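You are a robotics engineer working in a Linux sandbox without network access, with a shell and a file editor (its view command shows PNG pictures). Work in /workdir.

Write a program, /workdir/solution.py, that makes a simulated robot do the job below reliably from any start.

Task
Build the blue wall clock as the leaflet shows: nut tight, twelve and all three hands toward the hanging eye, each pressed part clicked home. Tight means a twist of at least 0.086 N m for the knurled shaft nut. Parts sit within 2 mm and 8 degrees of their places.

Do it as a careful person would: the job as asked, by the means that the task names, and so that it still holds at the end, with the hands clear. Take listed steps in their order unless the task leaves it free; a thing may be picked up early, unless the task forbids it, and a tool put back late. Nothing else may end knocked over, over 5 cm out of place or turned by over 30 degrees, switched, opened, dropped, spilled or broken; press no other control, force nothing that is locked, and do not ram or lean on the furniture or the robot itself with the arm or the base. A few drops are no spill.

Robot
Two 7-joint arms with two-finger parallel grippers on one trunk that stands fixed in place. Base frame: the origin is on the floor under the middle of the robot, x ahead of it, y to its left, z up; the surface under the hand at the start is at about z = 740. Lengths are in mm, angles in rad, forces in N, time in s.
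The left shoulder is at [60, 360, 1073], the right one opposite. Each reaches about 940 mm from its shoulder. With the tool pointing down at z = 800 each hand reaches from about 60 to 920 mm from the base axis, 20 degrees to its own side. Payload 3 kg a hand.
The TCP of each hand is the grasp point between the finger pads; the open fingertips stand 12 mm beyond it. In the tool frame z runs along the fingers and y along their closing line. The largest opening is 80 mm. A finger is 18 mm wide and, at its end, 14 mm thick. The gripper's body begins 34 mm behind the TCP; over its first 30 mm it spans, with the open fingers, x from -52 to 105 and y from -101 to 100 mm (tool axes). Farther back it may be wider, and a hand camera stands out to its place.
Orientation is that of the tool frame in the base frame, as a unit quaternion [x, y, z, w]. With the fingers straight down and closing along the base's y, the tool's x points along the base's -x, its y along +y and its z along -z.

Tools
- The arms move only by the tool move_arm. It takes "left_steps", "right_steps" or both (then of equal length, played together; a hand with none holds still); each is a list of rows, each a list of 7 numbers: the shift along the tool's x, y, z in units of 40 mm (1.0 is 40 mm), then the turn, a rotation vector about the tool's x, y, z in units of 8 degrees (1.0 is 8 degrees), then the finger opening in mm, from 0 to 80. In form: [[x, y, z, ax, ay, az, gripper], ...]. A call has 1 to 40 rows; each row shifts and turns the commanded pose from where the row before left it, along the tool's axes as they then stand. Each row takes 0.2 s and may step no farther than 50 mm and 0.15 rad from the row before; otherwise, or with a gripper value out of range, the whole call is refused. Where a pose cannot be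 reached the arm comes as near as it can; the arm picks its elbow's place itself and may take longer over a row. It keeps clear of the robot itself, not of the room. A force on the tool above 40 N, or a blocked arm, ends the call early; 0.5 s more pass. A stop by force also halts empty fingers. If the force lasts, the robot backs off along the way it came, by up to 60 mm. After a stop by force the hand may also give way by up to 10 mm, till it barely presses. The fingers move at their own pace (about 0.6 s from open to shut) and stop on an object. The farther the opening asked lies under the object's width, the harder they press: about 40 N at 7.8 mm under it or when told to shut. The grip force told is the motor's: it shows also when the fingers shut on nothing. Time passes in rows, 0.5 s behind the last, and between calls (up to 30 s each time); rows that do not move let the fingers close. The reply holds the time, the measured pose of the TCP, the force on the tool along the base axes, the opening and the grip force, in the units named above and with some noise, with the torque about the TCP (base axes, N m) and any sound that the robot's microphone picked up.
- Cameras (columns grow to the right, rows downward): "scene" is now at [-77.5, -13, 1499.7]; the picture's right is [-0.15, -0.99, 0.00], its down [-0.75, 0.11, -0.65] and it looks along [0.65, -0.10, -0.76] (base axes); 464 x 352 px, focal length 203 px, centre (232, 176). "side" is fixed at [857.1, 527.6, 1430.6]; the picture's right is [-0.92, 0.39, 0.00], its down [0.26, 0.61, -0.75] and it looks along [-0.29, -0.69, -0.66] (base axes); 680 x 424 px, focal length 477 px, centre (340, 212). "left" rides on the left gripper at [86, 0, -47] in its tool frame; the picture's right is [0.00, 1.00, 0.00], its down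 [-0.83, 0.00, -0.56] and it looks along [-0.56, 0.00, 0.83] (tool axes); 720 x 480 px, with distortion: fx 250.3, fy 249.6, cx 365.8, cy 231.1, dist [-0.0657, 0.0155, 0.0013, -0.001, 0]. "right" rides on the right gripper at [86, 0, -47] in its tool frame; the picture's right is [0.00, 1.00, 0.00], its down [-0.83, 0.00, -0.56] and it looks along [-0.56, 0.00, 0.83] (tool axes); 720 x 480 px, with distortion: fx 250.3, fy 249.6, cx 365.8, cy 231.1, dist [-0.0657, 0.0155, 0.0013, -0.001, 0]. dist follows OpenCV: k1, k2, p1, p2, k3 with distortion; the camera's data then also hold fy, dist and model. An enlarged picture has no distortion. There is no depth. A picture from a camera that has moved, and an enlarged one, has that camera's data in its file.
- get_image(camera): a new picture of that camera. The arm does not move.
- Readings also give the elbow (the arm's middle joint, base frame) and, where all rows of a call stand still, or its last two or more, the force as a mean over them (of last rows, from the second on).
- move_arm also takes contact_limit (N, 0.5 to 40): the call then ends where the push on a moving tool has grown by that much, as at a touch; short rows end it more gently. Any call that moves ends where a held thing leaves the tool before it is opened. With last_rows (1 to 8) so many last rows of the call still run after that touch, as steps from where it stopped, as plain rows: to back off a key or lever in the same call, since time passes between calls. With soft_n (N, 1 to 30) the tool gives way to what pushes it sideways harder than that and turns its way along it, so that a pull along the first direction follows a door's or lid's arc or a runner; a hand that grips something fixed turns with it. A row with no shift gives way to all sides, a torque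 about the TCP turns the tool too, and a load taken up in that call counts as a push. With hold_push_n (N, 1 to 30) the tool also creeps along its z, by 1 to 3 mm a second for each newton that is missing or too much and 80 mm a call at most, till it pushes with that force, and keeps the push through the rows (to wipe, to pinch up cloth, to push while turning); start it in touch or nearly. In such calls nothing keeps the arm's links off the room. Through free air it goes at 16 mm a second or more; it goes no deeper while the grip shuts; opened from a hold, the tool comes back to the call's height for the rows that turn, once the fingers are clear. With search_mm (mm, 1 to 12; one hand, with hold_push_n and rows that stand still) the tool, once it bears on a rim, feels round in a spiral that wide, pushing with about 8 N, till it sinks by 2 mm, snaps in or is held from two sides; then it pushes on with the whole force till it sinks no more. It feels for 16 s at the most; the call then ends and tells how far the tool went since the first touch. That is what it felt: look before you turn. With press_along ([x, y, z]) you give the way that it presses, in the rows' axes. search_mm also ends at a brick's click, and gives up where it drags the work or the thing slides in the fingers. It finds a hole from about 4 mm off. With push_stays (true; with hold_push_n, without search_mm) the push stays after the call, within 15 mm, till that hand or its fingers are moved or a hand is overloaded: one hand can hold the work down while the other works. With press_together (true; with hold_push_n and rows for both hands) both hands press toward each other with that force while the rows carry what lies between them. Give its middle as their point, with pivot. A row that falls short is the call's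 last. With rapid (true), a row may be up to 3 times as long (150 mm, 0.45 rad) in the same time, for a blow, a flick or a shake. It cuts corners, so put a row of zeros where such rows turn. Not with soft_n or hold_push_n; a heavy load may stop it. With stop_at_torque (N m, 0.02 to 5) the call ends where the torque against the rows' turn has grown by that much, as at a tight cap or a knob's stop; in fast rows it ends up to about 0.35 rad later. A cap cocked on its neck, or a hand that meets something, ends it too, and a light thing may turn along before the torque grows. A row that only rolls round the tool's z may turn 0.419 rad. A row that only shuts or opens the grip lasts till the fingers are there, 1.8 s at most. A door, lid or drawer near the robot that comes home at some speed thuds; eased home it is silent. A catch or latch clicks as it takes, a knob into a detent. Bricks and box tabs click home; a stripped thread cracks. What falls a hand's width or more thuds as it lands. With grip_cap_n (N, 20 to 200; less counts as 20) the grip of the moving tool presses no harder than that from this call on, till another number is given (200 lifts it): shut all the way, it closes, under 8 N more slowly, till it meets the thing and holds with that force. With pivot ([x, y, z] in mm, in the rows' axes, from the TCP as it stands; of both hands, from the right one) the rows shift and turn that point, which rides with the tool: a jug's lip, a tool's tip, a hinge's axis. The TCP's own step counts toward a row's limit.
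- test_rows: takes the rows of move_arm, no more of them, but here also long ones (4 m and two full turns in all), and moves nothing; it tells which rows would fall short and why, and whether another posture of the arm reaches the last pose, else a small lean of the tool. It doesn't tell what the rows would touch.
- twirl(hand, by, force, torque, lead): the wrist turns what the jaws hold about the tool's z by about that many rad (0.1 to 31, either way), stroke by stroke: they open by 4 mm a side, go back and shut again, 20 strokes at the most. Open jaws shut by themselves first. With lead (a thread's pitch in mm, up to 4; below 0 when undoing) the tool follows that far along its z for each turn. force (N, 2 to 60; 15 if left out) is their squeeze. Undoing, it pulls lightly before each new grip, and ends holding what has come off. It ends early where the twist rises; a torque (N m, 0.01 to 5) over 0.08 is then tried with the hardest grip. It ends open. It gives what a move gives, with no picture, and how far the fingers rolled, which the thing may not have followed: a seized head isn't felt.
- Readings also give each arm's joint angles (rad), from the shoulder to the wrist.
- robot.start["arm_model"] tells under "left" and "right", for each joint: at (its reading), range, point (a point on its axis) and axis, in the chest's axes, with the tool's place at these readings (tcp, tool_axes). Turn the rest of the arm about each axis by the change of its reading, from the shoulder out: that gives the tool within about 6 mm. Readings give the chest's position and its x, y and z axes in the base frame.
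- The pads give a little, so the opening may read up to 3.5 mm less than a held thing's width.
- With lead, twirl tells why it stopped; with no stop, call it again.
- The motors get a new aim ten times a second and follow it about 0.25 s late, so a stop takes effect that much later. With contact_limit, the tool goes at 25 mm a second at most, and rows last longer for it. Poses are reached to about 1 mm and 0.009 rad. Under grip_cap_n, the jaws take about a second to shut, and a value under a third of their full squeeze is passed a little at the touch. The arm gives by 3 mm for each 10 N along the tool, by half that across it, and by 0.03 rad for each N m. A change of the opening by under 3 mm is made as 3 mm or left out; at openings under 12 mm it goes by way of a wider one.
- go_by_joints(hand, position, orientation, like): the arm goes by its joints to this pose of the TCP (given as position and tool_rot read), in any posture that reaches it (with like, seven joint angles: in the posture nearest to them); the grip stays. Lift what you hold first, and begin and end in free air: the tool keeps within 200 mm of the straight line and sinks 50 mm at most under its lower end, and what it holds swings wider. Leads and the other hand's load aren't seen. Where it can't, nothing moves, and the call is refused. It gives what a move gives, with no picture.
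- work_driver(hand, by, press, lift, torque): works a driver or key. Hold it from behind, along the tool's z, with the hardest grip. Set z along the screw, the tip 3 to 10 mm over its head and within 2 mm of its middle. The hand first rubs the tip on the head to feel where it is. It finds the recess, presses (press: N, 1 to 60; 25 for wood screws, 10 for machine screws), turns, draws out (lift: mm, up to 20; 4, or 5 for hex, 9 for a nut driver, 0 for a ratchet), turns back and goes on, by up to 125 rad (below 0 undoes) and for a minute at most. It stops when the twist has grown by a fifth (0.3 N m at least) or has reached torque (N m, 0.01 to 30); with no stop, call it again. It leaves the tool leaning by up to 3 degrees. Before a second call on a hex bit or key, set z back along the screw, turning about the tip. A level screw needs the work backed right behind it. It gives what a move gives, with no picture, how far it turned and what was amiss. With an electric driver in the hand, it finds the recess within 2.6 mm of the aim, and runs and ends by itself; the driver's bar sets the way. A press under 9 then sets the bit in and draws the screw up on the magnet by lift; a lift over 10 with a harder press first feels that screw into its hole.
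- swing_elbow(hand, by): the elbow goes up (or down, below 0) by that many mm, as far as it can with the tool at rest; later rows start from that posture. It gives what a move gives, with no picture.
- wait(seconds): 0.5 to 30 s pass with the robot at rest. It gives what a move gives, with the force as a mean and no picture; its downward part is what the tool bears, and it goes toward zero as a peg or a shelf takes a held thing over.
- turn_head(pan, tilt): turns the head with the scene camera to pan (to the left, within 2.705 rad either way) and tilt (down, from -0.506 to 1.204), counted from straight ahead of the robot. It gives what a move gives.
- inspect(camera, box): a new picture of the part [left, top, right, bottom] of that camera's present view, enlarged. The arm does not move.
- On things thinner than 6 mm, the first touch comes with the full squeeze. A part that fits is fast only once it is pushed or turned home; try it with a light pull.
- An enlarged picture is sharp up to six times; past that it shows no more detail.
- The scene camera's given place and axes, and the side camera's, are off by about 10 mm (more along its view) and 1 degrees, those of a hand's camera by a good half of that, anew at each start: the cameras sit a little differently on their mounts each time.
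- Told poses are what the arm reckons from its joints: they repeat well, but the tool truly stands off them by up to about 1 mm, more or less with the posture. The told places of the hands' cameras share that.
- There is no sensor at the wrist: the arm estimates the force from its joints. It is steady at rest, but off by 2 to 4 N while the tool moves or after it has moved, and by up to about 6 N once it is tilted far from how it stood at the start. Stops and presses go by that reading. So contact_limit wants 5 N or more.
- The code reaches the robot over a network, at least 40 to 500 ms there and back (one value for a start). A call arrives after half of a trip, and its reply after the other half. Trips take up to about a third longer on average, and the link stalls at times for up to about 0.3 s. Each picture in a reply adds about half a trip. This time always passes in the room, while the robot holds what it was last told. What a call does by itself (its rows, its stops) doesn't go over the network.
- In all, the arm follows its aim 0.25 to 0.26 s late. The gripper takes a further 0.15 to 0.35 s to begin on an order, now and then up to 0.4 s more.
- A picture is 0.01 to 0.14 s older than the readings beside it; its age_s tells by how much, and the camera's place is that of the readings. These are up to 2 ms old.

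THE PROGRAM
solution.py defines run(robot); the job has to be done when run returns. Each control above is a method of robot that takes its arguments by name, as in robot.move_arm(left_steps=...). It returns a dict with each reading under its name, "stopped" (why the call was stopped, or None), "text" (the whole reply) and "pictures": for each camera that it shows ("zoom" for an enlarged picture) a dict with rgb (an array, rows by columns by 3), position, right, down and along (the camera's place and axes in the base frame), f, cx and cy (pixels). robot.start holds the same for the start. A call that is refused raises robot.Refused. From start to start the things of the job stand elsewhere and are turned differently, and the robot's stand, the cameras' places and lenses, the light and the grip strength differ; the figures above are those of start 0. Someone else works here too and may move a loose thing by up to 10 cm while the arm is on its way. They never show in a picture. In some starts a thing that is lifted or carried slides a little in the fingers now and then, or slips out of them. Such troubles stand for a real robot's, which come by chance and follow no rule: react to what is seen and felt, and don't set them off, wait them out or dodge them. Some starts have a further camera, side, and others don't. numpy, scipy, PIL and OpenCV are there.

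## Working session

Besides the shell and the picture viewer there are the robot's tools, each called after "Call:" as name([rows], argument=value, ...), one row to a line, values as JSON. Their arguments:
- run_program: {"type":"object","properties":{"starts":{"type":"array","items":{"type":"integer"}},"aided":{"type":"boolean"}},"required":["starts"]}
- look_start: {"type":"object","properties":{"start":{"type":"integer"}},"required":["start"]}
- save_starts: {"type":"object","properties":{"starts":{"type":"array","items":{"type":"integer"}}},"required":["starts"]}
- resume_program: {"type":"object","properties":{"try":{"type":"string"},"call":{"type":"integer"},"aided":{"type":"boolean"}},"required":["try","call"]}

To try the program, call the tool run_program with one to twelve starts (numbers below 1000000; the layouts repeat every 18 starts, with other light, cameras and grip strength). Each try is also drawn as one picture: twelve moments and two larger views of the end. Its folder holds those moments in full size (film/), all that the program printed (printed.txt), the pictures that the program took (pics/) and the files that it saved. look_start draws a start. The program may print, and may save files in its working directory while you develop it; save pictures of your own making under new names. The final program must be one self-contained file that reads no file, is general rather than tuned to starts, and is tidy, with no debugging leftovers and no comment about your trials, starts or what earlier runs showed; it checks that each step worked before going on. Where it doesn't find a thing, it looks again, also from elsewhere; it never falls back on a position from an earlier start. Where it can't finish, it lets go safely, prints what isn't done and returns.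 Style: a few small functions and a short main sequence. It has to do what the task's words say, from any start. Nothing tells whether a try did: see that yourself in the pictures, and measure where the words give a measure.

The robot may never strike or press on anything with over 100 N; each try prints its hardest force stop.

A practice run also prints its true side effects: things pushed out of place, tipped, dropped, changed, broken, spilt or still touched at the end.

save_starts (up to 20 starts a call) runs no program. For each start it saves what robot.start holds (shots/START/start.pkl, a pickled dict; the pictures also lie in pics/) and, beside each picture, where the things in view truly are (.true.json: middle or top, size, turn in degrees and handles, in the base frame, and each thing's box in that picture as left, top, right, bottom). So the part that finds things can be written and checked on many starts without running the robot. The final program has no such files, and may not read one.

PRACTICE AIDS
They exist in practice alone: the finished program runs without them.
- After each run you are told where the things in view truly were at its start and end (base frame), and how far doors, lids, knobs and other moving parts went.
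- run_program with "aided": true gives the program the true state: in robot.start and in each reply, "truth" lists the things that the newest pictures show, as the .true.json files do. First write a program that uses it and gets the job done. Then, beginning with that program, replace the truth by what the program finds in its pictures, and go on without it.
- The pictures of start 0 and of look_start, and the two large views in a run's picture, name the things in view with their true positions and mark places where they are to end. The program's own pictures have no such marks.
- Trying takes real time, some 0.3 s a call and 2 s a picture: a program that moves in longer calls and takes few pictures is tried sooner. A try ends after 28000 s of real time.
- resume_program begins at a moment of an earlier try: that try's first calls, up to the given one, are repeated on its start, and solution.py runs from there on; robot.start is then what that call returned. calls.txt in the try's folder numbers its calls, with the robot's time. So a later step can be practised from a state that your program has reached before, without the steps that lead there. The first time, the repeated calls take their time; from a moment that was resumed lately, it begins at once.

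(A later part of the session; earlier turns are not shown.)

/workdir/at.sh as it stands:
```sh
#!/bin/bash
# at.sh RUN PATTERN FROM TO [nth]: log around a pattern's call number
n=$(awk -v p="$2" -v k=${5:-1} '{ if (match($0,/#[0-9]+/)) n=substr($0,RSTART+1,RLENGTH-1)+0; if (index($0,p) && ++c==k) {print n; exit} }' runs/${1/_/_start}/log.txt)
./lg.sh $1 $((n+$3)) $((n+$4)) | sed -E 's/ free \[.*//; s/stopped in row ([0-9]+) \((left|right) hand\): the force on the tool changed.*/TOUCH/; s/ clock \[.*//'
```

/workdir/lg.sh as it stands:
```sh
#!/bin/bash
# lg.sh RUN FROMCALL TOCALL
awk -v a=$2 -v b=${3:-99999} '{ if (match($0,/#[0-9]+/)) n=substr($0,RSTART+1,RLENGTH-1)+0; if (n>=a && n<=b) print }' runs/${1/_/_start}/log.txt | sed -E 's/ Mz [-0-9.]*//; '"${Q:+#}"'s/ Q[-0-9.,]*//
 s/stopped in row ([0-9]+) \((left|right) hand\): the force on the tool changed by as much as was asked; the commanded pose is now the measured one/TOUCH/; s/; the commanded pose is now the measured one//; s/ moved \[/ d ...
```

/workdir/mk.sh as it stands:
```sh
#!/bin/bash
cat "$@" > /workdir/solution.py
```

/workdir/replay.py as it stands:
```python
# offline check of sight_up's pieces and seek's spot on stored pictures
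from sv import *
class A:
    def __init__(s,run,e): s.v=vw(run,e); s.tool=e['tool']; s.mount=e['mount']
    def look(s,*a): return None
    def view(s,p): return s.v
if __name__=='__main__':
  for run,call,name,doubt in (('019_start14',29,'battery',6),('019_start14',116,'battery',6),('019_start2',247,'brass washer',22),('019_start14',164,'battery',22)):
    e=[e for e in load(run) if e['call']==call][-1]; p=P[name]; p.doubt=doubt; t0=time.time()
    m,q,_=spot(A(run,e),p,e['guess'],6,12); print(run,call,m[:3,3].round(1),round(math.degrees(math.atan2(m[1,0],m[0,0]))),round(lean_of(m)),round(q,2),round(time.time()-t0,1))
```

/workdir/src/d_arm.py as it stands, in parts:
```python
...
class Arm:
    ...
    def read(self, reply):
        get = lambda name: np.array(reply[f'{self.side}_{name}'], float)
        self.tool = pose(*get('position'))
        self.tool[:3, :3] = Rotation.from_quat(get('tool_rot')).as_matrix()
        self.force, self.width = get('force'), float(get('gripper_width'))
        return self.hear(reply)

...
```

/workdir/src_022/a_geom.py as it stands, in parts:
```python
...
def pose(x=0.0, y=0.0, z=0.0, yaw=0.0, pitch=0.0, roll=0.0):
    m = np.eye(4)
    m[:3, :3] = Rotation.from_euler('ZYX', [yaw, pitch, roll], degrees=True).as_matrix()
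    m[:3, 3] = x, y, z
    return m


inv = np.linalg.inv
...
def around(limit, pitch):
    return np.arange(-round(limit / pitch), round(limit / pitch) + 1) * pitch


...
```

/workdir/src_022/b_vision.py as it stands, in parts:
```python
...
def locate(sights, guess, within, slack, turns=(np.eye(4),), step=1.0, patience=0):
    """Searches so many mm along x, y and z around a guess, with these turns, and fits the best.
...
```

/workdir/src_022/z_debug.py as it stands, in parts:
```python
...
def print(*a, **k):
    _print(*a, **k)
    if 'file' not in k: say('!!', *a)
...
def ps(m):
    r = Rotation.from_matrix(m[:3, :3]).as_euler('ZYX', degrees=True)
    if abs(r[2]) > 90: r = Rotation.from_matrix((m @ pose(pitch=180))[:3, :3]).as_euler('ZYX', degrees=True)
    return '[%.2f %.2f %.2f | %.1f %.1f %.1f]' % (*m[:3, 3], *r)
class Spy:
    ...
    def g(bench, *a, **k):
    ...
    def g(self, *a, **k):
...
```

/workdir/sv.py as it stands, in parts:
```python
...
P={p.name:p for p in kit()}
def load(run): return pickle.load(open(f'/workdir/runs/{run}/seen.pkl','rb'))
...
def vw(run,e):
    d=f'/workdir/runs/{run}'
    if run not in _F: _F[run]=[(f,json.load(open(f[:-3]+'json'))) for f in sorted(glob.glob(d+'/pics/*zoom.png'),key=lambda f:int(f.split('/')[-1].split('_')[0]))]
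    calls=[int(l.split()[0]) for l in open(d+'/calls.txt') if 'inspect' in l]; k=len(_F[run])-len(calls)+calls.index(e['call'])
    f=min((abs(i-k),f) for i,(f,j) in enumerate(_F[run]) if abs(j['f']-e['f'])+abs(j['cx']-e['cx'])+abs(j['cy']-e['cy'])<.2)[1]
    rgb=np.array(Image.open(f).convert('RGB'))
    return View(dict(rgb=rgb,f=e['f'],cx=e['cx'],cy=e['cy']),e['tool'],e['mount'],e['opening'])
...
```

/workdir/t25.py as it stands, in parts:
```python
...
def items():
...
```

View /tmp/a.png

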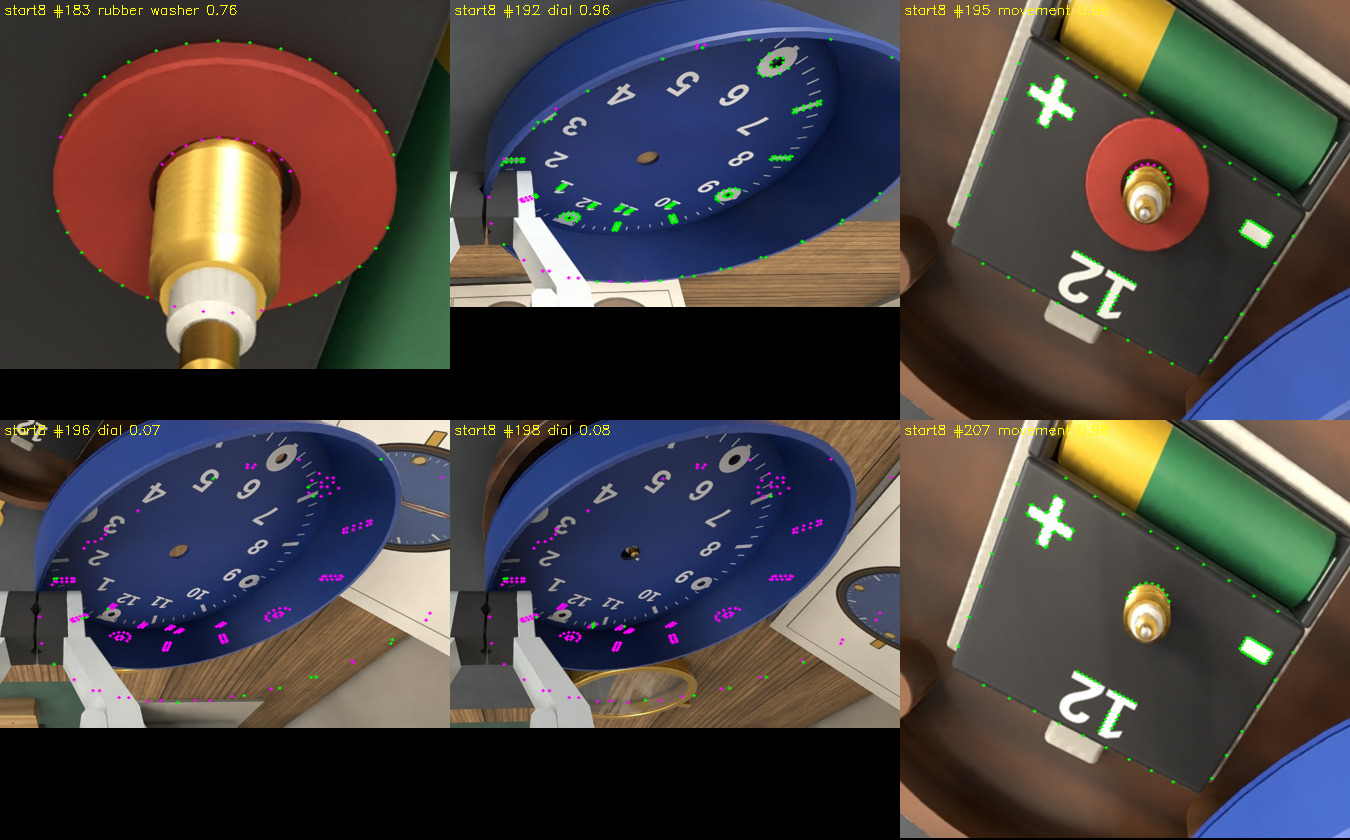

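```bash
cd /workdir && ./mk.sh src/[a-f]_*.py && cat > t36.py <<'E'
from replay import *
run='023_start8'
for c in (196,198,208):
    e=[e for e in load(run) if e['call']==c][-1]; v=vw(run,e); p=P['dial']; g=e['guess']; t0=time.time()
    sw=[inv(g)@pose(pitch=a)@g for a in around(15,3)]
    m,q=locate([(v,p.edges)],g,(4,2,14),(1.5,2,1.5,2.5,2.5,2),sw,2)
    print(c,ps(pose(pitch=180)@g),ps(pose(pitch=180)@m),q,time.time()-t0)
E
python3 t36.py; python3 - <<'E'
import re,glob,collections,numpy as np
S=collections.defaultdict(list)
for f in sorted(glob.glob('/workdir/runs/02[023]_start*/log.txt')):
    for l in open(f):
        m=re.match(r'hand#(\d+) ([a-z]+).*?\[(.*?)\] q([0-9.]+) was \[(.*?)\]',l)
        if m:
            a,b=[np.array(x.replace('|','').split(),float) for x in (m[3],m[5])]; d=a-b; d[3:]=(d[3:]+180)%360-180
            S[m[2]].append((float(m[4]),f.split('/')[3].replace('_start','_')+'#'+m[1],d))
for k,v in S.items():
    v.sort(key=lambda t:t[0]); print(k,len(v),'med',v[len(v)//2][0],' '.join(f'{q}@{r}' for q,r,d in v[:9]))
    print('    slides',' '.join(f'{r}:{d.round(0).astype(int).tolist()}q{q}' for q,r,d in v if np.abs(d[:3]).max()>2 or np.abs(d[3:]).max()>4).replace(', ',','))
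E
```

```text
196 [0.13 62.65 -21.13 | -119.9 -0.2 -0.1] [0.25 60.67 -32.98 | -120.0 -3.0 -1.2] 0.37640449438202245 0.19887804985046387
198 [0.13 62.65 -21.13 | -119.9 -0.2 -0.1] [2.75 61.89 -34.57 | -119.4 -1.9 -1.8] 0.4350282485875706 0.16231846809387207
208 [0.13 62.65 -21.13 | -119.9 -0.2 -0.1] [0.10 61.72 -32.65 | -120.0 -2.4 1.5] 0.9395604395604396 0.17629408836364746
movement 66 med 0.74 0.6@020_114#82 0.62@022_126#82 0.62@023_3#91 0.63@020_108#86 0.63@022_3#92 0.65@022_139#83 0.65@023_5#87 0.66@022_139#87 0.66@023_144#82
    slides 
battery 68 med 0.95 0.55@020_113#149 0.62@020_113#153 0.67@020_110#133 0.69@023_8#131 0.7@022_4#133 0.7@023_4#137 0.71@022_4#129 0.72@023_2#130 0.73@023_144#129
    slides 
rubber 82 med 0.82 0.03@023_9#235 0.03@023_9#239 0.04@020_7#268 0.04@020_7#315 0.07@020_3#392 0.07@020_3#464 0.07@020_7#202 0.11@020_3#510 0.13@020_3#415
    slides 
dial 108 med 0.94 0.03@023_6#207 0.03@023_6#221 0.05@023_6#223 0.06@023_6#209 0.07@023_8#196 0.08@023_8#198 0.08@023_8#220 0.08@023_8#222 0.09@023_8#208
    slides 020_125#222:[0,0,-5,0,0,0]q0.93 023_159#196:[0,0,-3,0,0,0]q0.94 023_8#248:[0,0,-4,0,-1,0]q0.94
brass 62 med 1.0 0.38@020_114#240 0.89@020_114#236 0.92@022_128#220 0.92@022_143#231 0.92@023_8#272 0.94@020_122#213 0.94@020_122#217 0.95@020_108#226 0.95@020_108#230
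    slides 
nut 59 med 0.97 0.06@023_7#283 0.69@020_121#241 0.71@020_121#245 0.79@020_109#243 0.79@023_7#248 0.8@023_7#287 0.85@023_159#249 0.86@020_116#253 0.89@022_141#246
    slides 
stud 235 med 0.86 0.09@023_7#565 0.35@023_3#432 0.5@023_8#579 0.62@023_6#597 0.63@023_2#570 0.65@022_141#422 0.65@022_143#445 0.65@023_5#489 0.66@022_127#422
    slides 023_8#579:[0,0,0,-5,0,4]q0.5 023_3#455:[0,0,-3,0,0,0]q0.9 023_8#838:[0,0,0,-4,0,5]q0.9 023_8#779:[0,0,0,-5,0,4]q0.97
short 58 med 0.82 0.06@020_109#480 0.43@020_109#467 0.65@020_110#610 0.68@020_110#606 0.68@020_116#581 0.71@022_126#559 0.74@023_3#684 0.75@020_113#607 0.75@020_122#546
    slides 023_4#863:[-1,0,2,-3,0,0]q0.75
long 49 med 0.81 0.06@020_123#662 0.11@020_123#658 0.63@020_113#654 0.71@020_122#574 0.73@023_159#631 0.73@023_2#705 0.73@023_4#930 0.73@023_7#827 0.74@020_116#604
    slides 
sweep 57 med 0.75 0.5@020_122#595 0.63@023_3#780 0.63@023_8#1252 0.63@023_9#850 0.64@020_122#599 0.66@023_8#1244 0.69@020_113#674 0.69@022_143#648 0.69@023_9#787
    slides 
bezel 76 med 0.6 0.05@020_113#706 0.05@023_3#814 0.09@023_3#816 0.1@023_3#810 0.28@023_9#916 0.36@023_154#709 0.38@022_128#659 0.39@023_144#677 0.39@023_144#679
    slides 022_127#607:[-6,-2,-3,2,-3,2]q0.61 023_8#1323:[2,0,0,-1,0,0]q0.68 020_123#708:[-4,0,-2,0,-6,0]q0.73 022_141#648:[-5,0,0,0,-5,1]q0.78
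```

```bash
cd /workdir && python3 sh.py 400 4 023_9:235,239 023_6:207,209 023_7:283,565 023_3:810,814,432 023_9:916 023_154:709 023_8:579
```

```text
(no output)
```

View /tmp/a.png

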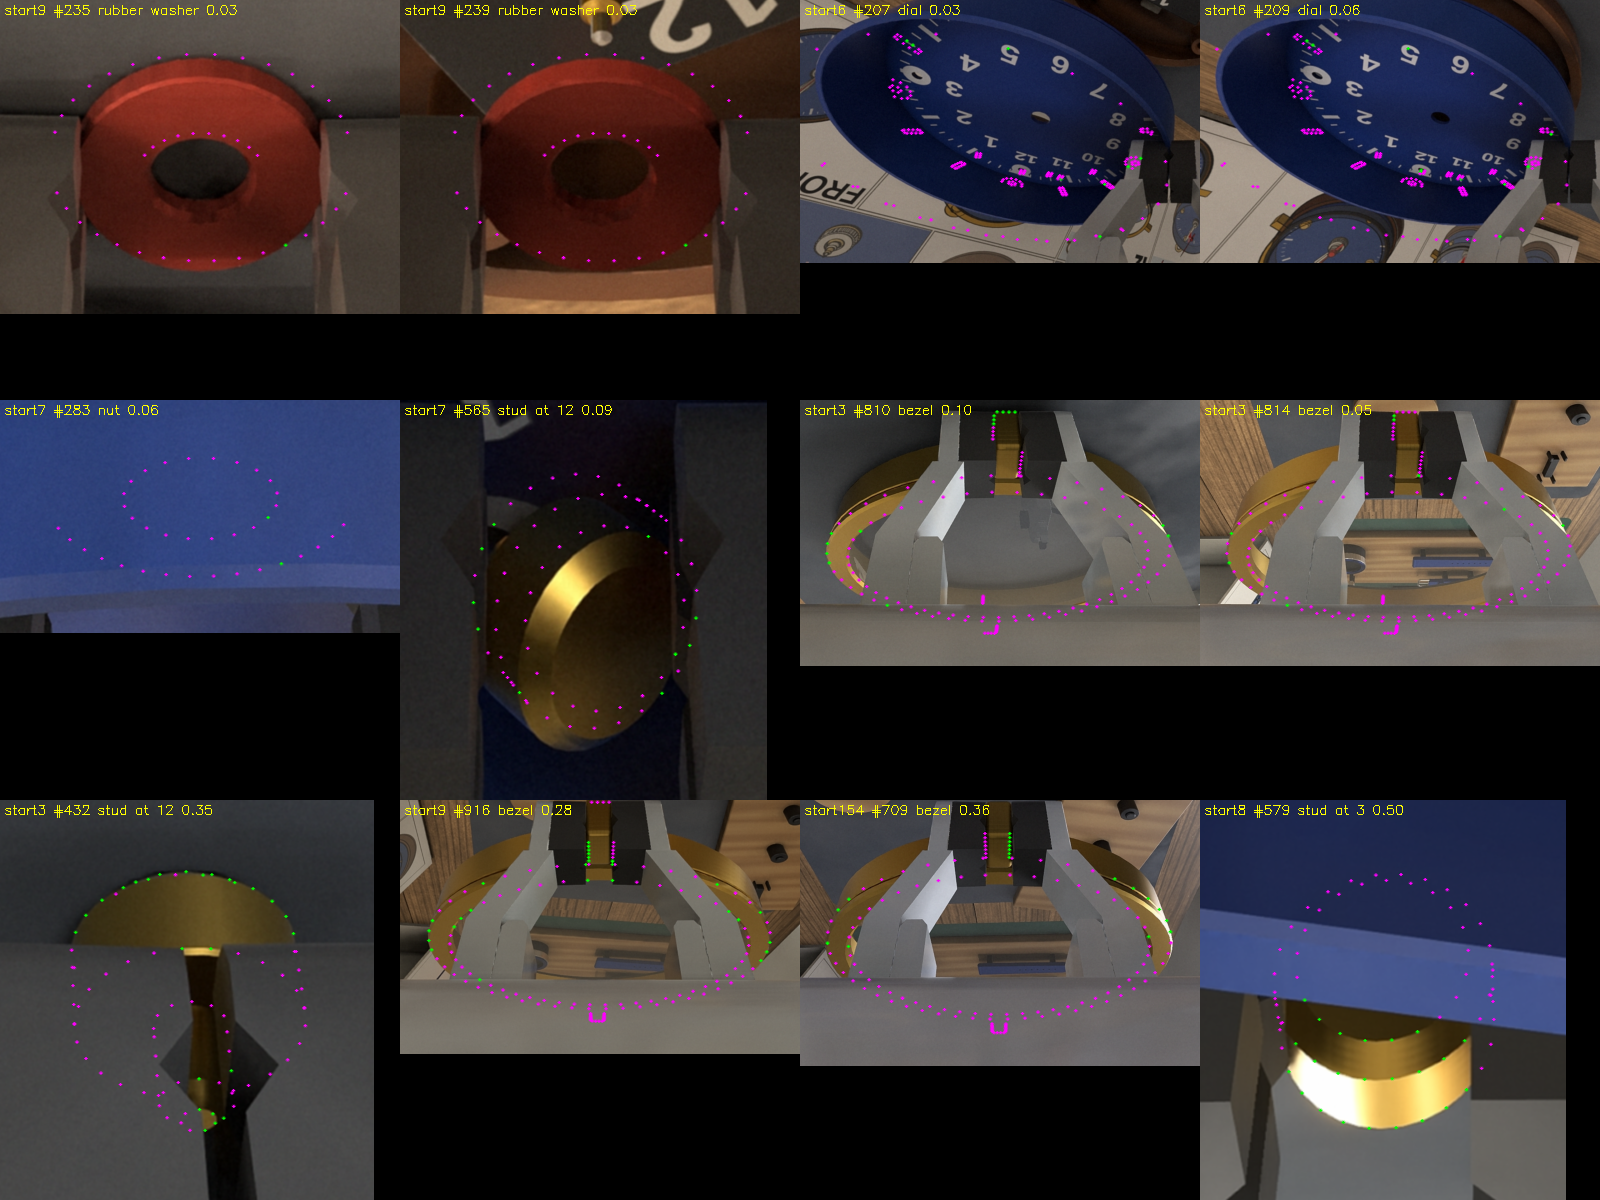

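```bash
cd /workdir && cat > f.sh <<'E'
#!/bin/bash
# f.sh RUN PATTERN FROM TO [nth]: like at.sh without the plain moves
W=${W:-170} ./at.sh "$@" | grep -v "^  #.*w[0-9.]*/[0-9]* g[0-9]* F [-0-9. ]*\(seconds=0.[56]\)\?$" | grep -v "^   off after settle\|^==== #[0-9]* \(height_in\|fasten\)" | sed -E "s/np.float64//g; s/ grip_ca=[0-9.]*//; s/ hand=(left|right) positio.*/ UNWIND/; s/'hour stud', //g; s/\.0([,\)\]])/\1/g"
E
chmod +x f.sh; ./f.sh 023_6 "TRIAL dial" 0 26; echo ......; ./f.sh 023_2 "TRIAL stud at 12" 12 52
```

```text
see#176 height_in_seat rubber washer [728.68 85.33 762.49 | -74.1] q0.64 d[0.2 -1.12 -4.21 | -0.0]
   check z 0.29
   sounds rubber washer []
TRIAL dial 0.99
==== #176 build_in dial
==== #176 grab dial
see#178 sight_up dial [766.03 329.29 753.94 | -104.8] q1.0 d[0.8 -0.52 -0.37 | -0.2]
see#180 sight_up dial [765.52 329.52 754.16 | -104.7] q0.97 d[-0.09 -0.55 0.22 | 0.1]
  #182 l [721.8 284.6 775.5 | -45.3] w13.9/14 g0 F 4.5 -0.1 -0.5 contact=8
  #183 l [721.7 284.7 775.5 | -45.3] w1.1/0 g34 F 4.0 0.2 -0.5
   grabbed [766.0 329.36 753.93 | -104.8] cost 47 left
hand#185 dial [-0.35 62.71 -21.45 | -59.9] q0.95 was [-0.49 62.94 -21.47 | -59.5]
==== #186 insert dial
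INJECT drop at row 8 of 9
!! dial: injected
==== #187 recover dial
likely#193 dial r130 [(0.41, 803, 140)]
see#194 seek dial [802.88 135.83 762.91 | -71.7 -9.5 -10.9] q0.97 d[-0.42 -4.34 2.91 | -71.7 -9.5 -10.9]
   truth [('blue dial pan', [802.0, 139.0, 767.0], -72.0, 14)]
==== #194 grab dial
see#196 sight_up dial [801.82 137.03 761.21 | -71.7 -9.3 -10.9] q0.99 d[-1.74 -0.34 -1.53 | 0.0]
see#198 sight_up dial [801.71 137.06 761.36 | -71.7 -9.4 -10.9] q0.97 d[-0.04 -0.12 0.14 | -0.0]
  #200 l [758.1 184.1 778.5 | 47.1 14.1 -2.7] w14.4/14 g0 F 1.0 0.7 -1.7 contact=8
  #201 l [758.1 184.1 778.4 | 47.0 14.1 -2.5] w1.1/0 g33 F 0.8 0.6 -1.7
   grabbed [801.79 137.04 761.28 | -71.7 -9.4 -10.9] cost 473 left
......
hand#387 stud at 12 [-4.53 0.0 -9.62 | 89.6] q0.73 was [-4.56 0.32 -9.47 | 89.6]
==== #388 insert stud at 12
INJECT drop at row 7 of 8
!! stud at 12: injected
==== #389 recover stud at 12
   truth [([507.0, 82.0, 761.0], -85.0, 0), ([463.0, 79.0, 761.0], -85.0, 0), ([511.0, 39.0, 761.0], -85.0, 0), ([630.
see#394 see_clock dial [683.58 215.34 764.43 | 83.5] q0.9 d[0.17 -0.24 -0.88 | -0.0]
see#395 height_in_seat stud at 12 [633.86 220.19 770.31 | 83.5] q0.19 d[-0.8 -1.1 1.38 | -0.0]
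see#397 see_clock dial [683.53 215.26 765.17 | 83.6] q0.99 d[-0.08 0.03 0.74 | 0.1]
see#398 height_in_seat stud at 12 [632.41 221.05 768.51 | 83.6] q0.35 d[0.03 0.4 -1.16 | -0.0]
   check z inf
!! stud at 12: it is not seen in its seat
==== #398 recover stud at 12
likely#404 stud at 12 r130 [(0.64, 609, 223), (0.33, 590, 228), (0.33, 631, 217), (0.22, 513, 304), (0.18, 514, 331), (0.18, 512, 282)]
see#405 seek stud at 12 [607.85 223.41 784.08 | 177.3 -84.4 -2.6] q0.35 d[-1.74 -0.25 24.08 | 177.3 -84.4 -2.6]
see#406 seek stud at 12 [598.09 224.69 758.99 | -160.3 50.4 -3.9] q0.54 d[7.49 -3.97 -1.01 | -160.3 50.4 -3.9]
see#407 seek stud at 12 [630.53 215.85 754.92 | -140.8 -85.1 4.3] q0.64 d[-1.06 -1.81 -5.08 | -140.8 -85.1 4.3]
see#408 seek stud at 12 [512.95 309.22 736.32 | 177.3 81.6 3.7] q0.36 d[-0.65 4.56 -23.68 | 177.3 81.6 3.7]
likely#409 stud at 12 r330 [(0.65, 461, 79), (0.63, 509, 39), (0.61, 506, 84), (0.56, 608, 223), (0.51, 661, -79), (0.47, 640, -68)]
see#410 seek stud at 12 [607.28 223.51 782.81 | 0.2 46.6 4.1] q0.36 d[-1.31 -0.15 22.81 | 0.2 46.6 4.1]
see#411 seek stud at 12 [619.45 43.04 785.43 | -39.7 57.8 2.2] q0.53 d[-4.14 23.38 25.43 | -39.7 57.8 2.2]
see#412 seek stud at 12 [717.53 -16.42 788.05 | 160.0 -50.8 0.8] q0.56 d[-14.06 17.92 28.05 | 160.0 -50.8 0.8]
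see#413 seek stud at 12 [495.67 -29.46 737.9 | -59.7 58.8 2.8] q0.45 d[1.08 -16.12 -22.1 | -59.7 58.8 2.8]
likely#415 stud at 12 r130 [(0.39, 608, 223), (0.3, 589, 223)]
see#416 seek stud at 12 [599.13 223.27 782.81 | -178.9 -58.0 -6.3] q0.62 d[-9.46 -0.39 22.81 | -178.9 -58.0 -6.3]
see#418 sight_up stud at 12 [627.61 215.26 770.8 | 166.9 -88.9 56.2] q0.68 d[-16.06 -1.49 1.15 | 0.5 -4.3 0.3]
see#420 sight_up stud at 12 [626.81 212.7 774.99 | -176.8 -42.5 3.4] q0.31 d[-4.18 1.4 2.29 | 33.9 33.9 47.3]
   truth [([507.0, 82.0, 761.0], -85.0, 0), ([463.0, 79.0, 761.0], -85.0, 0), ([511.0, 39.0, 761.0], -85.0, 0), ([630.
==== #420 grab stud at 12
see#422 sight_up stud at 12 [622.61 219.42 775.72 | -175.8 -42.4 3.1] q0.27 d[-3.01 -7.29 1.58 | 0.0]
!! stud at 12: it is not where it was
==== #422 recover stud at 12
```

```bash
cd /workdir && ./f.sh 023_2 "TRIAL stud at 12" 52 150 | grep -v "likely\|seek\|truth\|====" | head -30; grep -A0 "truth" runs/023_start2/log.txt | sed -n 4p | cut -c1-400; echo .....; ./f.sh 023_4 "TRIAL stud at 12" 10 75 | grep -v likely | cut -c1-200
```

```text
see#439 sight_up stud at 12 [708.46 -70.39 765.27 | 120.4 -49.2 3.9] q0.52 d[-2.45 -2.73 -3.24 | -0.3 -4.2 -3.3]
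see#441 sight_up stud at 12 [718.83 -81.3 749.03 | 123.5 -39.9 2.1] q0.47 d[21.87 -3.4 -0.7 | -1.8 9.4 -0.5]
see#443 sight_up stud at 12 [720.48 -80.57 749.59 | 123.5 -39.6 2.0] q0.19 d[0.78 -1.73 -0.69 | -0.0]
!! stud at 12: it is not where it was
see#465 sight_up stud at 12 [724.72 -20.77 777.89 | 179.5 -56.9 2.4] q0.49 d[16.32 -3.8 -4.5 | -0.0 -5.6 0.8]
see#467 sight_up stud at 12 [719.51 -18.13 787.66 | 161.7 47.9 -0.3] q0.33 d[-11.05 -2.55 -1.06 | -41.8 -68.5 53.6]
see#469 sight_up stud at 12 [720.91 -9.96 787.98 | 160.6 47.9 -1.2] q0.1 d[0.72 -8.17 1.17 | 0.0]
!! stud at 12: it is not where it was
see#484 sight_up stud at 12 [828.67 -63.15 757.64 | 134.8 51.0 -4.7] q0.4 d[-24.74 7.86 8.97 | -129.9 -63.9 -79.9]
!! stud at 12: it is not where it was
see#499 sight_up stud at 12 [873.02 -11.42 795.6 | -18.6 47.6 -1.3] q0.36 d[-11.66 23.08 0.38 | 138.1 -4.6 82.3]
!! stud at 12: it is not where it was
see#524 sight_up stud at 12 [712.43 -67.35 764.81 | 139.8 -48.5 -6.2] q0.54 d[-1.11 -7.82 -1.28 | -12.9 -4.9 -8.3]
--
.....
   grabbed [474.77 -107.94 764.88 | -60.0] cost 49 right
hand#397 stud at 12 [3.96 -0.04 -8.67 | -90.3] q0.7 was [3.99 0.31 -8.91 | -90.3]
==== #403 recover stud at 12
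see#410 seek stud at 12 [613.19 -155.64 743.97 | -0.2 48.3 0.9] q0.93 d[4.22 -0.29 -16.03 | -0.2 48.3 0.9]
see#412 sight_up stud at 12 [612.3 -155.58 747.18 | -0.3 48.7 0.8] q0.91 d[-2.99 0.09 1.47 | -0.1]
see#414 sight_up stud at 12 [612.13 -155.27 747.17 | -0.9 48.4 0.3] q0.82 d[-0.11 0.3 -0.14 | -0.4]
   truth [([473.0, -64.0, 761.0], -89.0, 0), ([429.0, -65.0, 761.0], -89.0, 0), ([609.0, -155.0, 744.0], -115.0, 49), ('hour stud',
==== #414 build_in stud at 12
==== #414 grab stud at 12
see#416 sight_up stud at 12 [612.34 -155.52 748.33 | -2.9 48.7 -0.9] q0.96 d[-1.06 0.03 0.91 | -0.0]
see#418 sight_up stud at 12 [612.49 -155.82 747.12 | -2.9 48.7 -0.9] q0.93 d[1.02 -0.28 -0.67 | -0.0]
  #421 r [618.7 -156.5 755.2 | 177.7] w21.4/20 g0 F 0.1 0.9 0.0 contact=8
  #422 r [618.8 -156.7 754.3 | 177.7] w9.6/0 g46 F 0.0 1.2 0.4
   grabbed [611.89 -155.75 746.65 | -2.9 48.7 -0.9] cost 704 right
hand#424 stud at 12 [6.85 0.04 -7.31 | 179.1 48.7 -1.2] q0.93 was [6.95 -0.65 -7.65 | 179.1 48.7 -1.3]
==== #425 hand_over stud at 12
  #432 l [429.5 17.1 939.2 | -89.1 -41.3 -0.1] w14.4/14 g0 F -2.6 2.1 4.7 contact=6
  #433 l [429.4 17.1 939.1 | -89.0 -41.3 -0.2] w1.2/0 g46 F -2.4 2.4 4.5
TRUTH stud at 12 [430.0, 9.0, 927.0] yaw -153.0 tilt 138 in tool [ 1.88  0.51 14.44]
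   believed [430.16 7.61 927.35 | -89.2 -41.2 0.1] in tool [ 0.6   0.65 15.1 ]
  #440 l [420.9 518.9 1080.1 | 0.1] w24.2/24 g0 F 1.0 -3.3 -0.1 UNWIND
  #443 r [419.9 -520.3 1080.5 | 0.2] w9.6/0 g46 F 0.7 1.8 -1.2 UNWIND
!! stud at 12: the fingers did not close on it
==== #443 recover stud at 12
   truth [([473.0, -64.0, 761.0], -89.0, 0), ([429.0, -65.0, 761.0], -89.0, 0), ([428.0, -519.0, 1100.0], 67.0, 49), (
==== #446 hand_over stud at 12
  #453 l [430.3 17.1 938.6 | -89.4 -41.5 -0.1] w14.4/14 g1 F -3.1 1.1 4.2 contact=6
  #454 l [430.2 17.0 938.5 | -89.8 -41.5 0.4] w1.2/0 g46 F -3.3 1.7 3.9
TRUTH stud at 12 [430.0, 8.0, 927.0] yaw -154.0 tilt 138 in tool [ 0.88 -0.32 14.57]
   believed [430.11 7.74 927.01 | -89.9 -41.5 0.3] in tool [ 0.68 -0.22 14.74]
  #461 l [419.2 520.8 1080.4 | 0.2] w24.2/24 g0 F -0.1 -3.8 -0.9 UNWIND
```

```bash
cd /workdir && grep -h -B1 "^TRUTH" runs/023_start*/log.txt | grep -v "^--" | sed -E 's/.*#[0-9]+ t[0-9.]+ (.) \[.*\] (w[0-9.]+).* (g[0-9]+) .*/\1 \2 \3/; s/TRUTH ([a-z]+) .*(tilt.*)/\1 \2/' | paste - - | sort | uniq | head -40; python3 sh.py 400 4 023_2:395,398,407,418,420,422 023_2r:404,418
```

```text
l w0.2 g46	sweep tilt 90 in tool [2.74 0.19 6.18]
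l w0.3 g40	sweep tilt 90 in tool [ 3.4  -1.27  6.2 ]
l w0.5 g44	sweep tilt 90 in tool [ 3.42 -0.31  7.83]
l w1.2 g46	stud tilt 138 in tool [ 1.07  0.3  12.96]
l w1.2 g46	stud tilt 138 in tool [ 1.88  0.51 14.44]
l w1.2 g46	stud tilt 139 in tool [ 0.34  0.53 14.77]
l w1.2 g46	stud tilt 139 in tool [ 0.85 -0.5  14.86]
l w1.2 g46	stud tilt 139 in tool [ 0.88 -0.04 13.09]
l w1.2 g46	stud tilt 139 in tool [ 1.47 -0.26 15.33]
l w1.2 g46	stud tilt 139 in tool [ 1.51 -0.37 15.19]
l w1.2 g47	stud tilt 138 in tool [ 0.88 -0.32 14.57]
l w6.2 g36	short tilt 91 in tool [7.66 0.35 7.02]
l w9.3 g40	stud tilt 91 in tool [-3.08 -0.82 11.03]
l w9.3 g41	stud tilt 89 in tool [ 3.87  1.   10.14]
l w9.3 g41	stud tilt 90 in tool [-5.76  0.96  9.47]
l w9.6 g32	stud tilt 90 in tool [-3.53  0.09 11.22]
l w9.6 g46	stud tilt 90 in tool [ 4.96 -0.11 12.12]
r w0.0 g26	stud tilt 134 in tool [ 0.16  0.35 18.24]
r w0.0 g27	stud tilt 115 in tool [-0.92  1.03 17.67]
r w0.0 g27	stud tilt 134 in tool [ 0.2   1.01 18.87]
r w0.0 g27	stud tilt 134 in tool [ 0.85  0.73 19.08]
r w1.3 g41	stud tilt 179 in tool [-3.0e-01  1.0e-02  1.3e+01]
r w1.3 g41	stud tilt 180 in tool [-0.74 -0.2  13.19]
r w4.1 g39	long tilt 90 in tool [-0.35  0.21  7.6 ]
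r w6.5 g36	short tilt 90 in tool [7.96 0.   7.74]
r w9.6 g31	stud tilt 90 in tool [ 5.9   0.16 11.5 ]
r w9.6 g41	stud tilt 179 in tool [ 1.77  0.15 11.29]
r w9.6 g41	stud tilt 180 in tool [ 0.39  0.16 11.4 ]
r w9.6 g41	stud tilt 180 in tool [ 1.05 -0.12 12.3 ]
r w9.6 g41	stud tilt 180 in tool [ 2.81  0.08 11.42]
r w9.6 g41	stud tilt 180 in tool [-1.42 -0.38 11.3 ]
```

View /tmp/a.png

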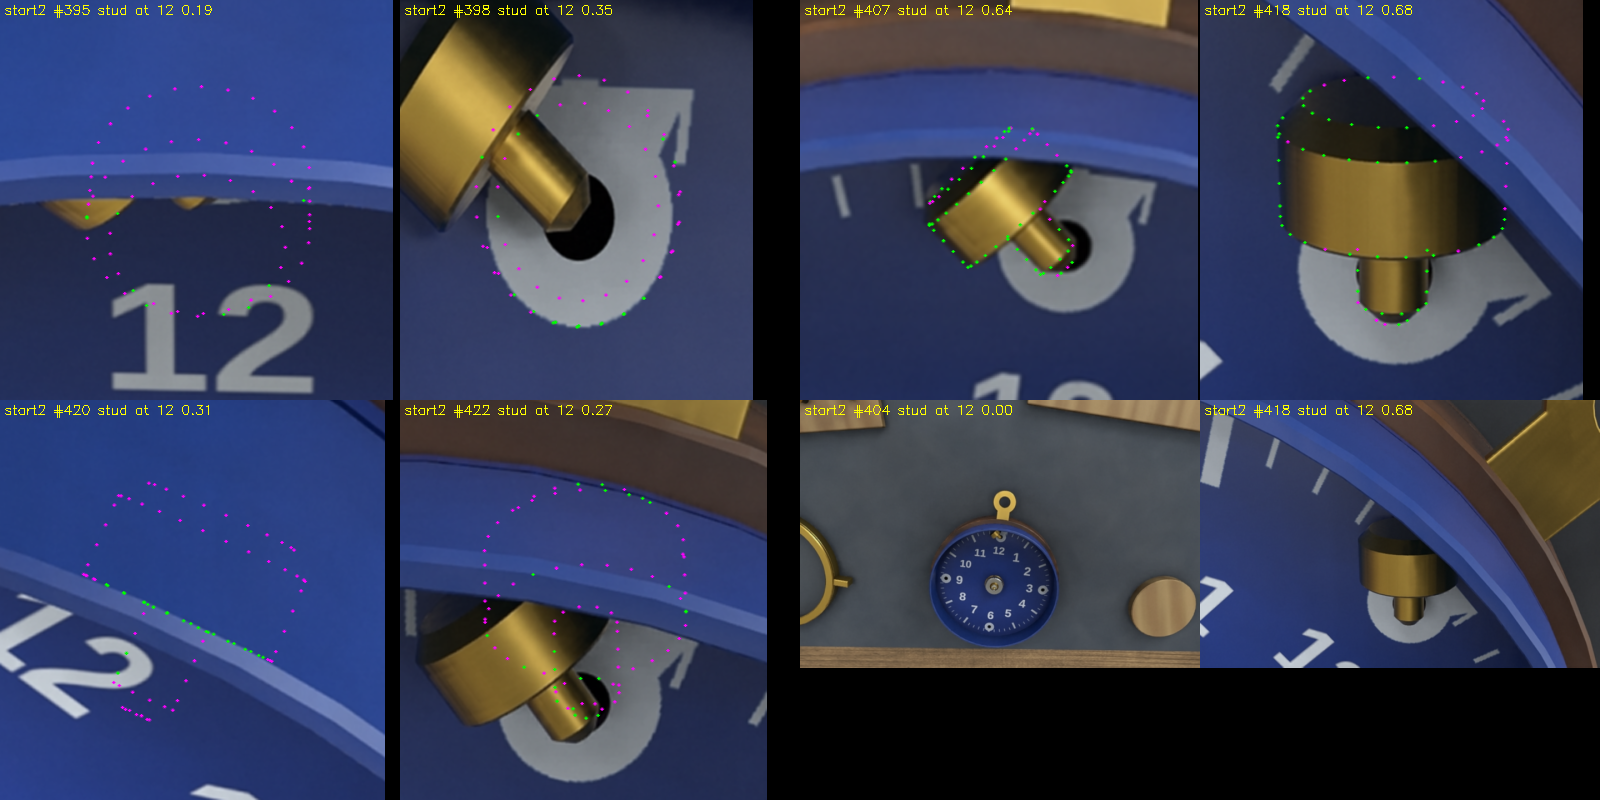

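```bash
cd /workdir && python3 - <<'E'
import re,glob,collections
N=collections.Counter(); 
for f in sorted(glob.glob('/workdir/runs/0[12][0-9]_start*/log.txt')):
    r=f.split('/')[3].replace('_start','_')
    if r<'017' or r[:3]=='021': continue
    L=open(f).read().split('\n'); part=None; ev=[]; n=0
    for i,l in enumerate(L):
        m=re.match(r'==== #\d+ grab (.*?) clock',l)
        if m: part=m[1]
        if l.startswith('   grabbed'): N[r[:3]]+=1; n+=1; t0=None; k=i
        if re.match(r'!! .*(left the fingers|slipped)',l):
            ts=[float(x[1]) for x in (re.search(r' t([0-9.]+) ',a) for a in L[k:i]) if x]
            last=[a for a in L[k:i] if a.startswith('  #')][-1]
            ev.append(f"{part}(+{ts[-1]-ts[0]:.1f}s {'TOOL' if 'left the tool' in last else 'w'})")
    if ev: print(r,n,ev)
print(N)
E
grep -h "left the tool" runs/023_start*/log.txt | cut -c1-260 | head
```

```text
017_14 5 ['dial(+3.3s w)']
018_0 6 ['brass washer(+4.0s w)', 'brass washer(+1.3s w)']
018_14 3 ['rubber washer(+2.8s TOOL)']
018_5 3 ['rubber washer(+6.3s TOOL)']
019_15 6 ['brass washer(+14.5s TOOL)', 'brass washer(+0.0s TOOL)']
019_2 5 ['brass washer(+0.0s TOOL)']
019_6 6 ['brass washer(+3.6s TOOL)']
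020_113 16 ['battery(+1.9s TOOL)', 'long hand(+2.0s TOOL)']
020_114 15 ['dial(+1.9s TOOL)']
020_121 10 ['stud at 9(+1.8s TOOL)']
020_123 17 ['long hand(+0.0s w)', 'long hand(+0.0s w)']
020_125 16 ['battery(+5.8s TOOL)']
022_3 2 ['battery(+1.2s TOOL)']
023_3 16 ['long hand(+2.7s TOOL)']
023_7 19 ['stud at 12(+37.4s TOOL)']
023_8 19 ['stud at 6(+122.5s TOOL)', 'bezel(+5.0s TOOL)']
023_9 18 ['rubber washer(+7.1s w)']
Counter({'023': 202, '020': 137, '019': 115, '022': 114, '017': 34, '018': 26})
  #714 t831.0 r [419.20 -198.70 903.40 | 73.4 0.0 0.0] w0.0/0 g24 F 0.0 -0.1 0.4 Mz -0.1 Q0.7,-0.1,-0.3,2.7,-0.1,0.5,-0.8  | heard: thud | stopped in row 12 (right hand): the held thing left the tool; the commanded pose is now the measured one
  #588 t743.2 l [420.90 469.50 1082.60 | -13.1 0.0 0.2] w0.0/0 g27 F -0.6 0.3 0.5 Mz 0.12 Q0.0,-0.6,-0.3,2.6,-0.2,1.1,-0.4  | heard: thud | stopped in row 2 (left hand): the held thing left the tool; the commanded pose is now the measured one
  #756 t1125.1 l [412.30 254.70 876.40 | 165.4 -0.1 0.0] w0.0/0 g29 F -0.7 -0.5 0.5 Mz 0.03 Q0.6,-0.1,-0.4,2.8,-0.1,0.4,-3.0  | heard: thud | stopped in row 26 (left hand): the held thing left the tool; the commanded pose is now the measured one
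  #961 t1468.0 l [496.00 45.30 805.90 | -36.6 0.2 -0.4] w0.0/0 g32 F 0.7 -0.1 0.2 Mz 0.04 Q0.1,0.5,0.5,2.2,-0.5,0.5,0.3  | stopped in row 6 (left hand): the held thing left the tool; the commanded pose is now the measured one
  #1328 t2008.3 l [633.80 157.20 837.80 | -40.9 -0.1 0.5] w0.0/0 g32 F -0.5 1.8 1.2 Mz -0.04 Q0.5,0.5,-0.1,2.0,0.1,0.6,-0.4  | stopped in row 5 (left hand): the held thing left the tool; the commanded pose is now the measured one
  #762 t942.5 r [429.10 -18.60 942.70 | 116.6 -89.5 -26.6] w4.1/4 g40 F -4.4 0.6 3.9 Mz -0.49 Q0.6,0.3,-0.3,2.5,2.0,1.5,-2.8 grip_ca=200.0 | stopped in row 2 (right hand): the held thing left the tool; the commanded pose is now the measured one
```

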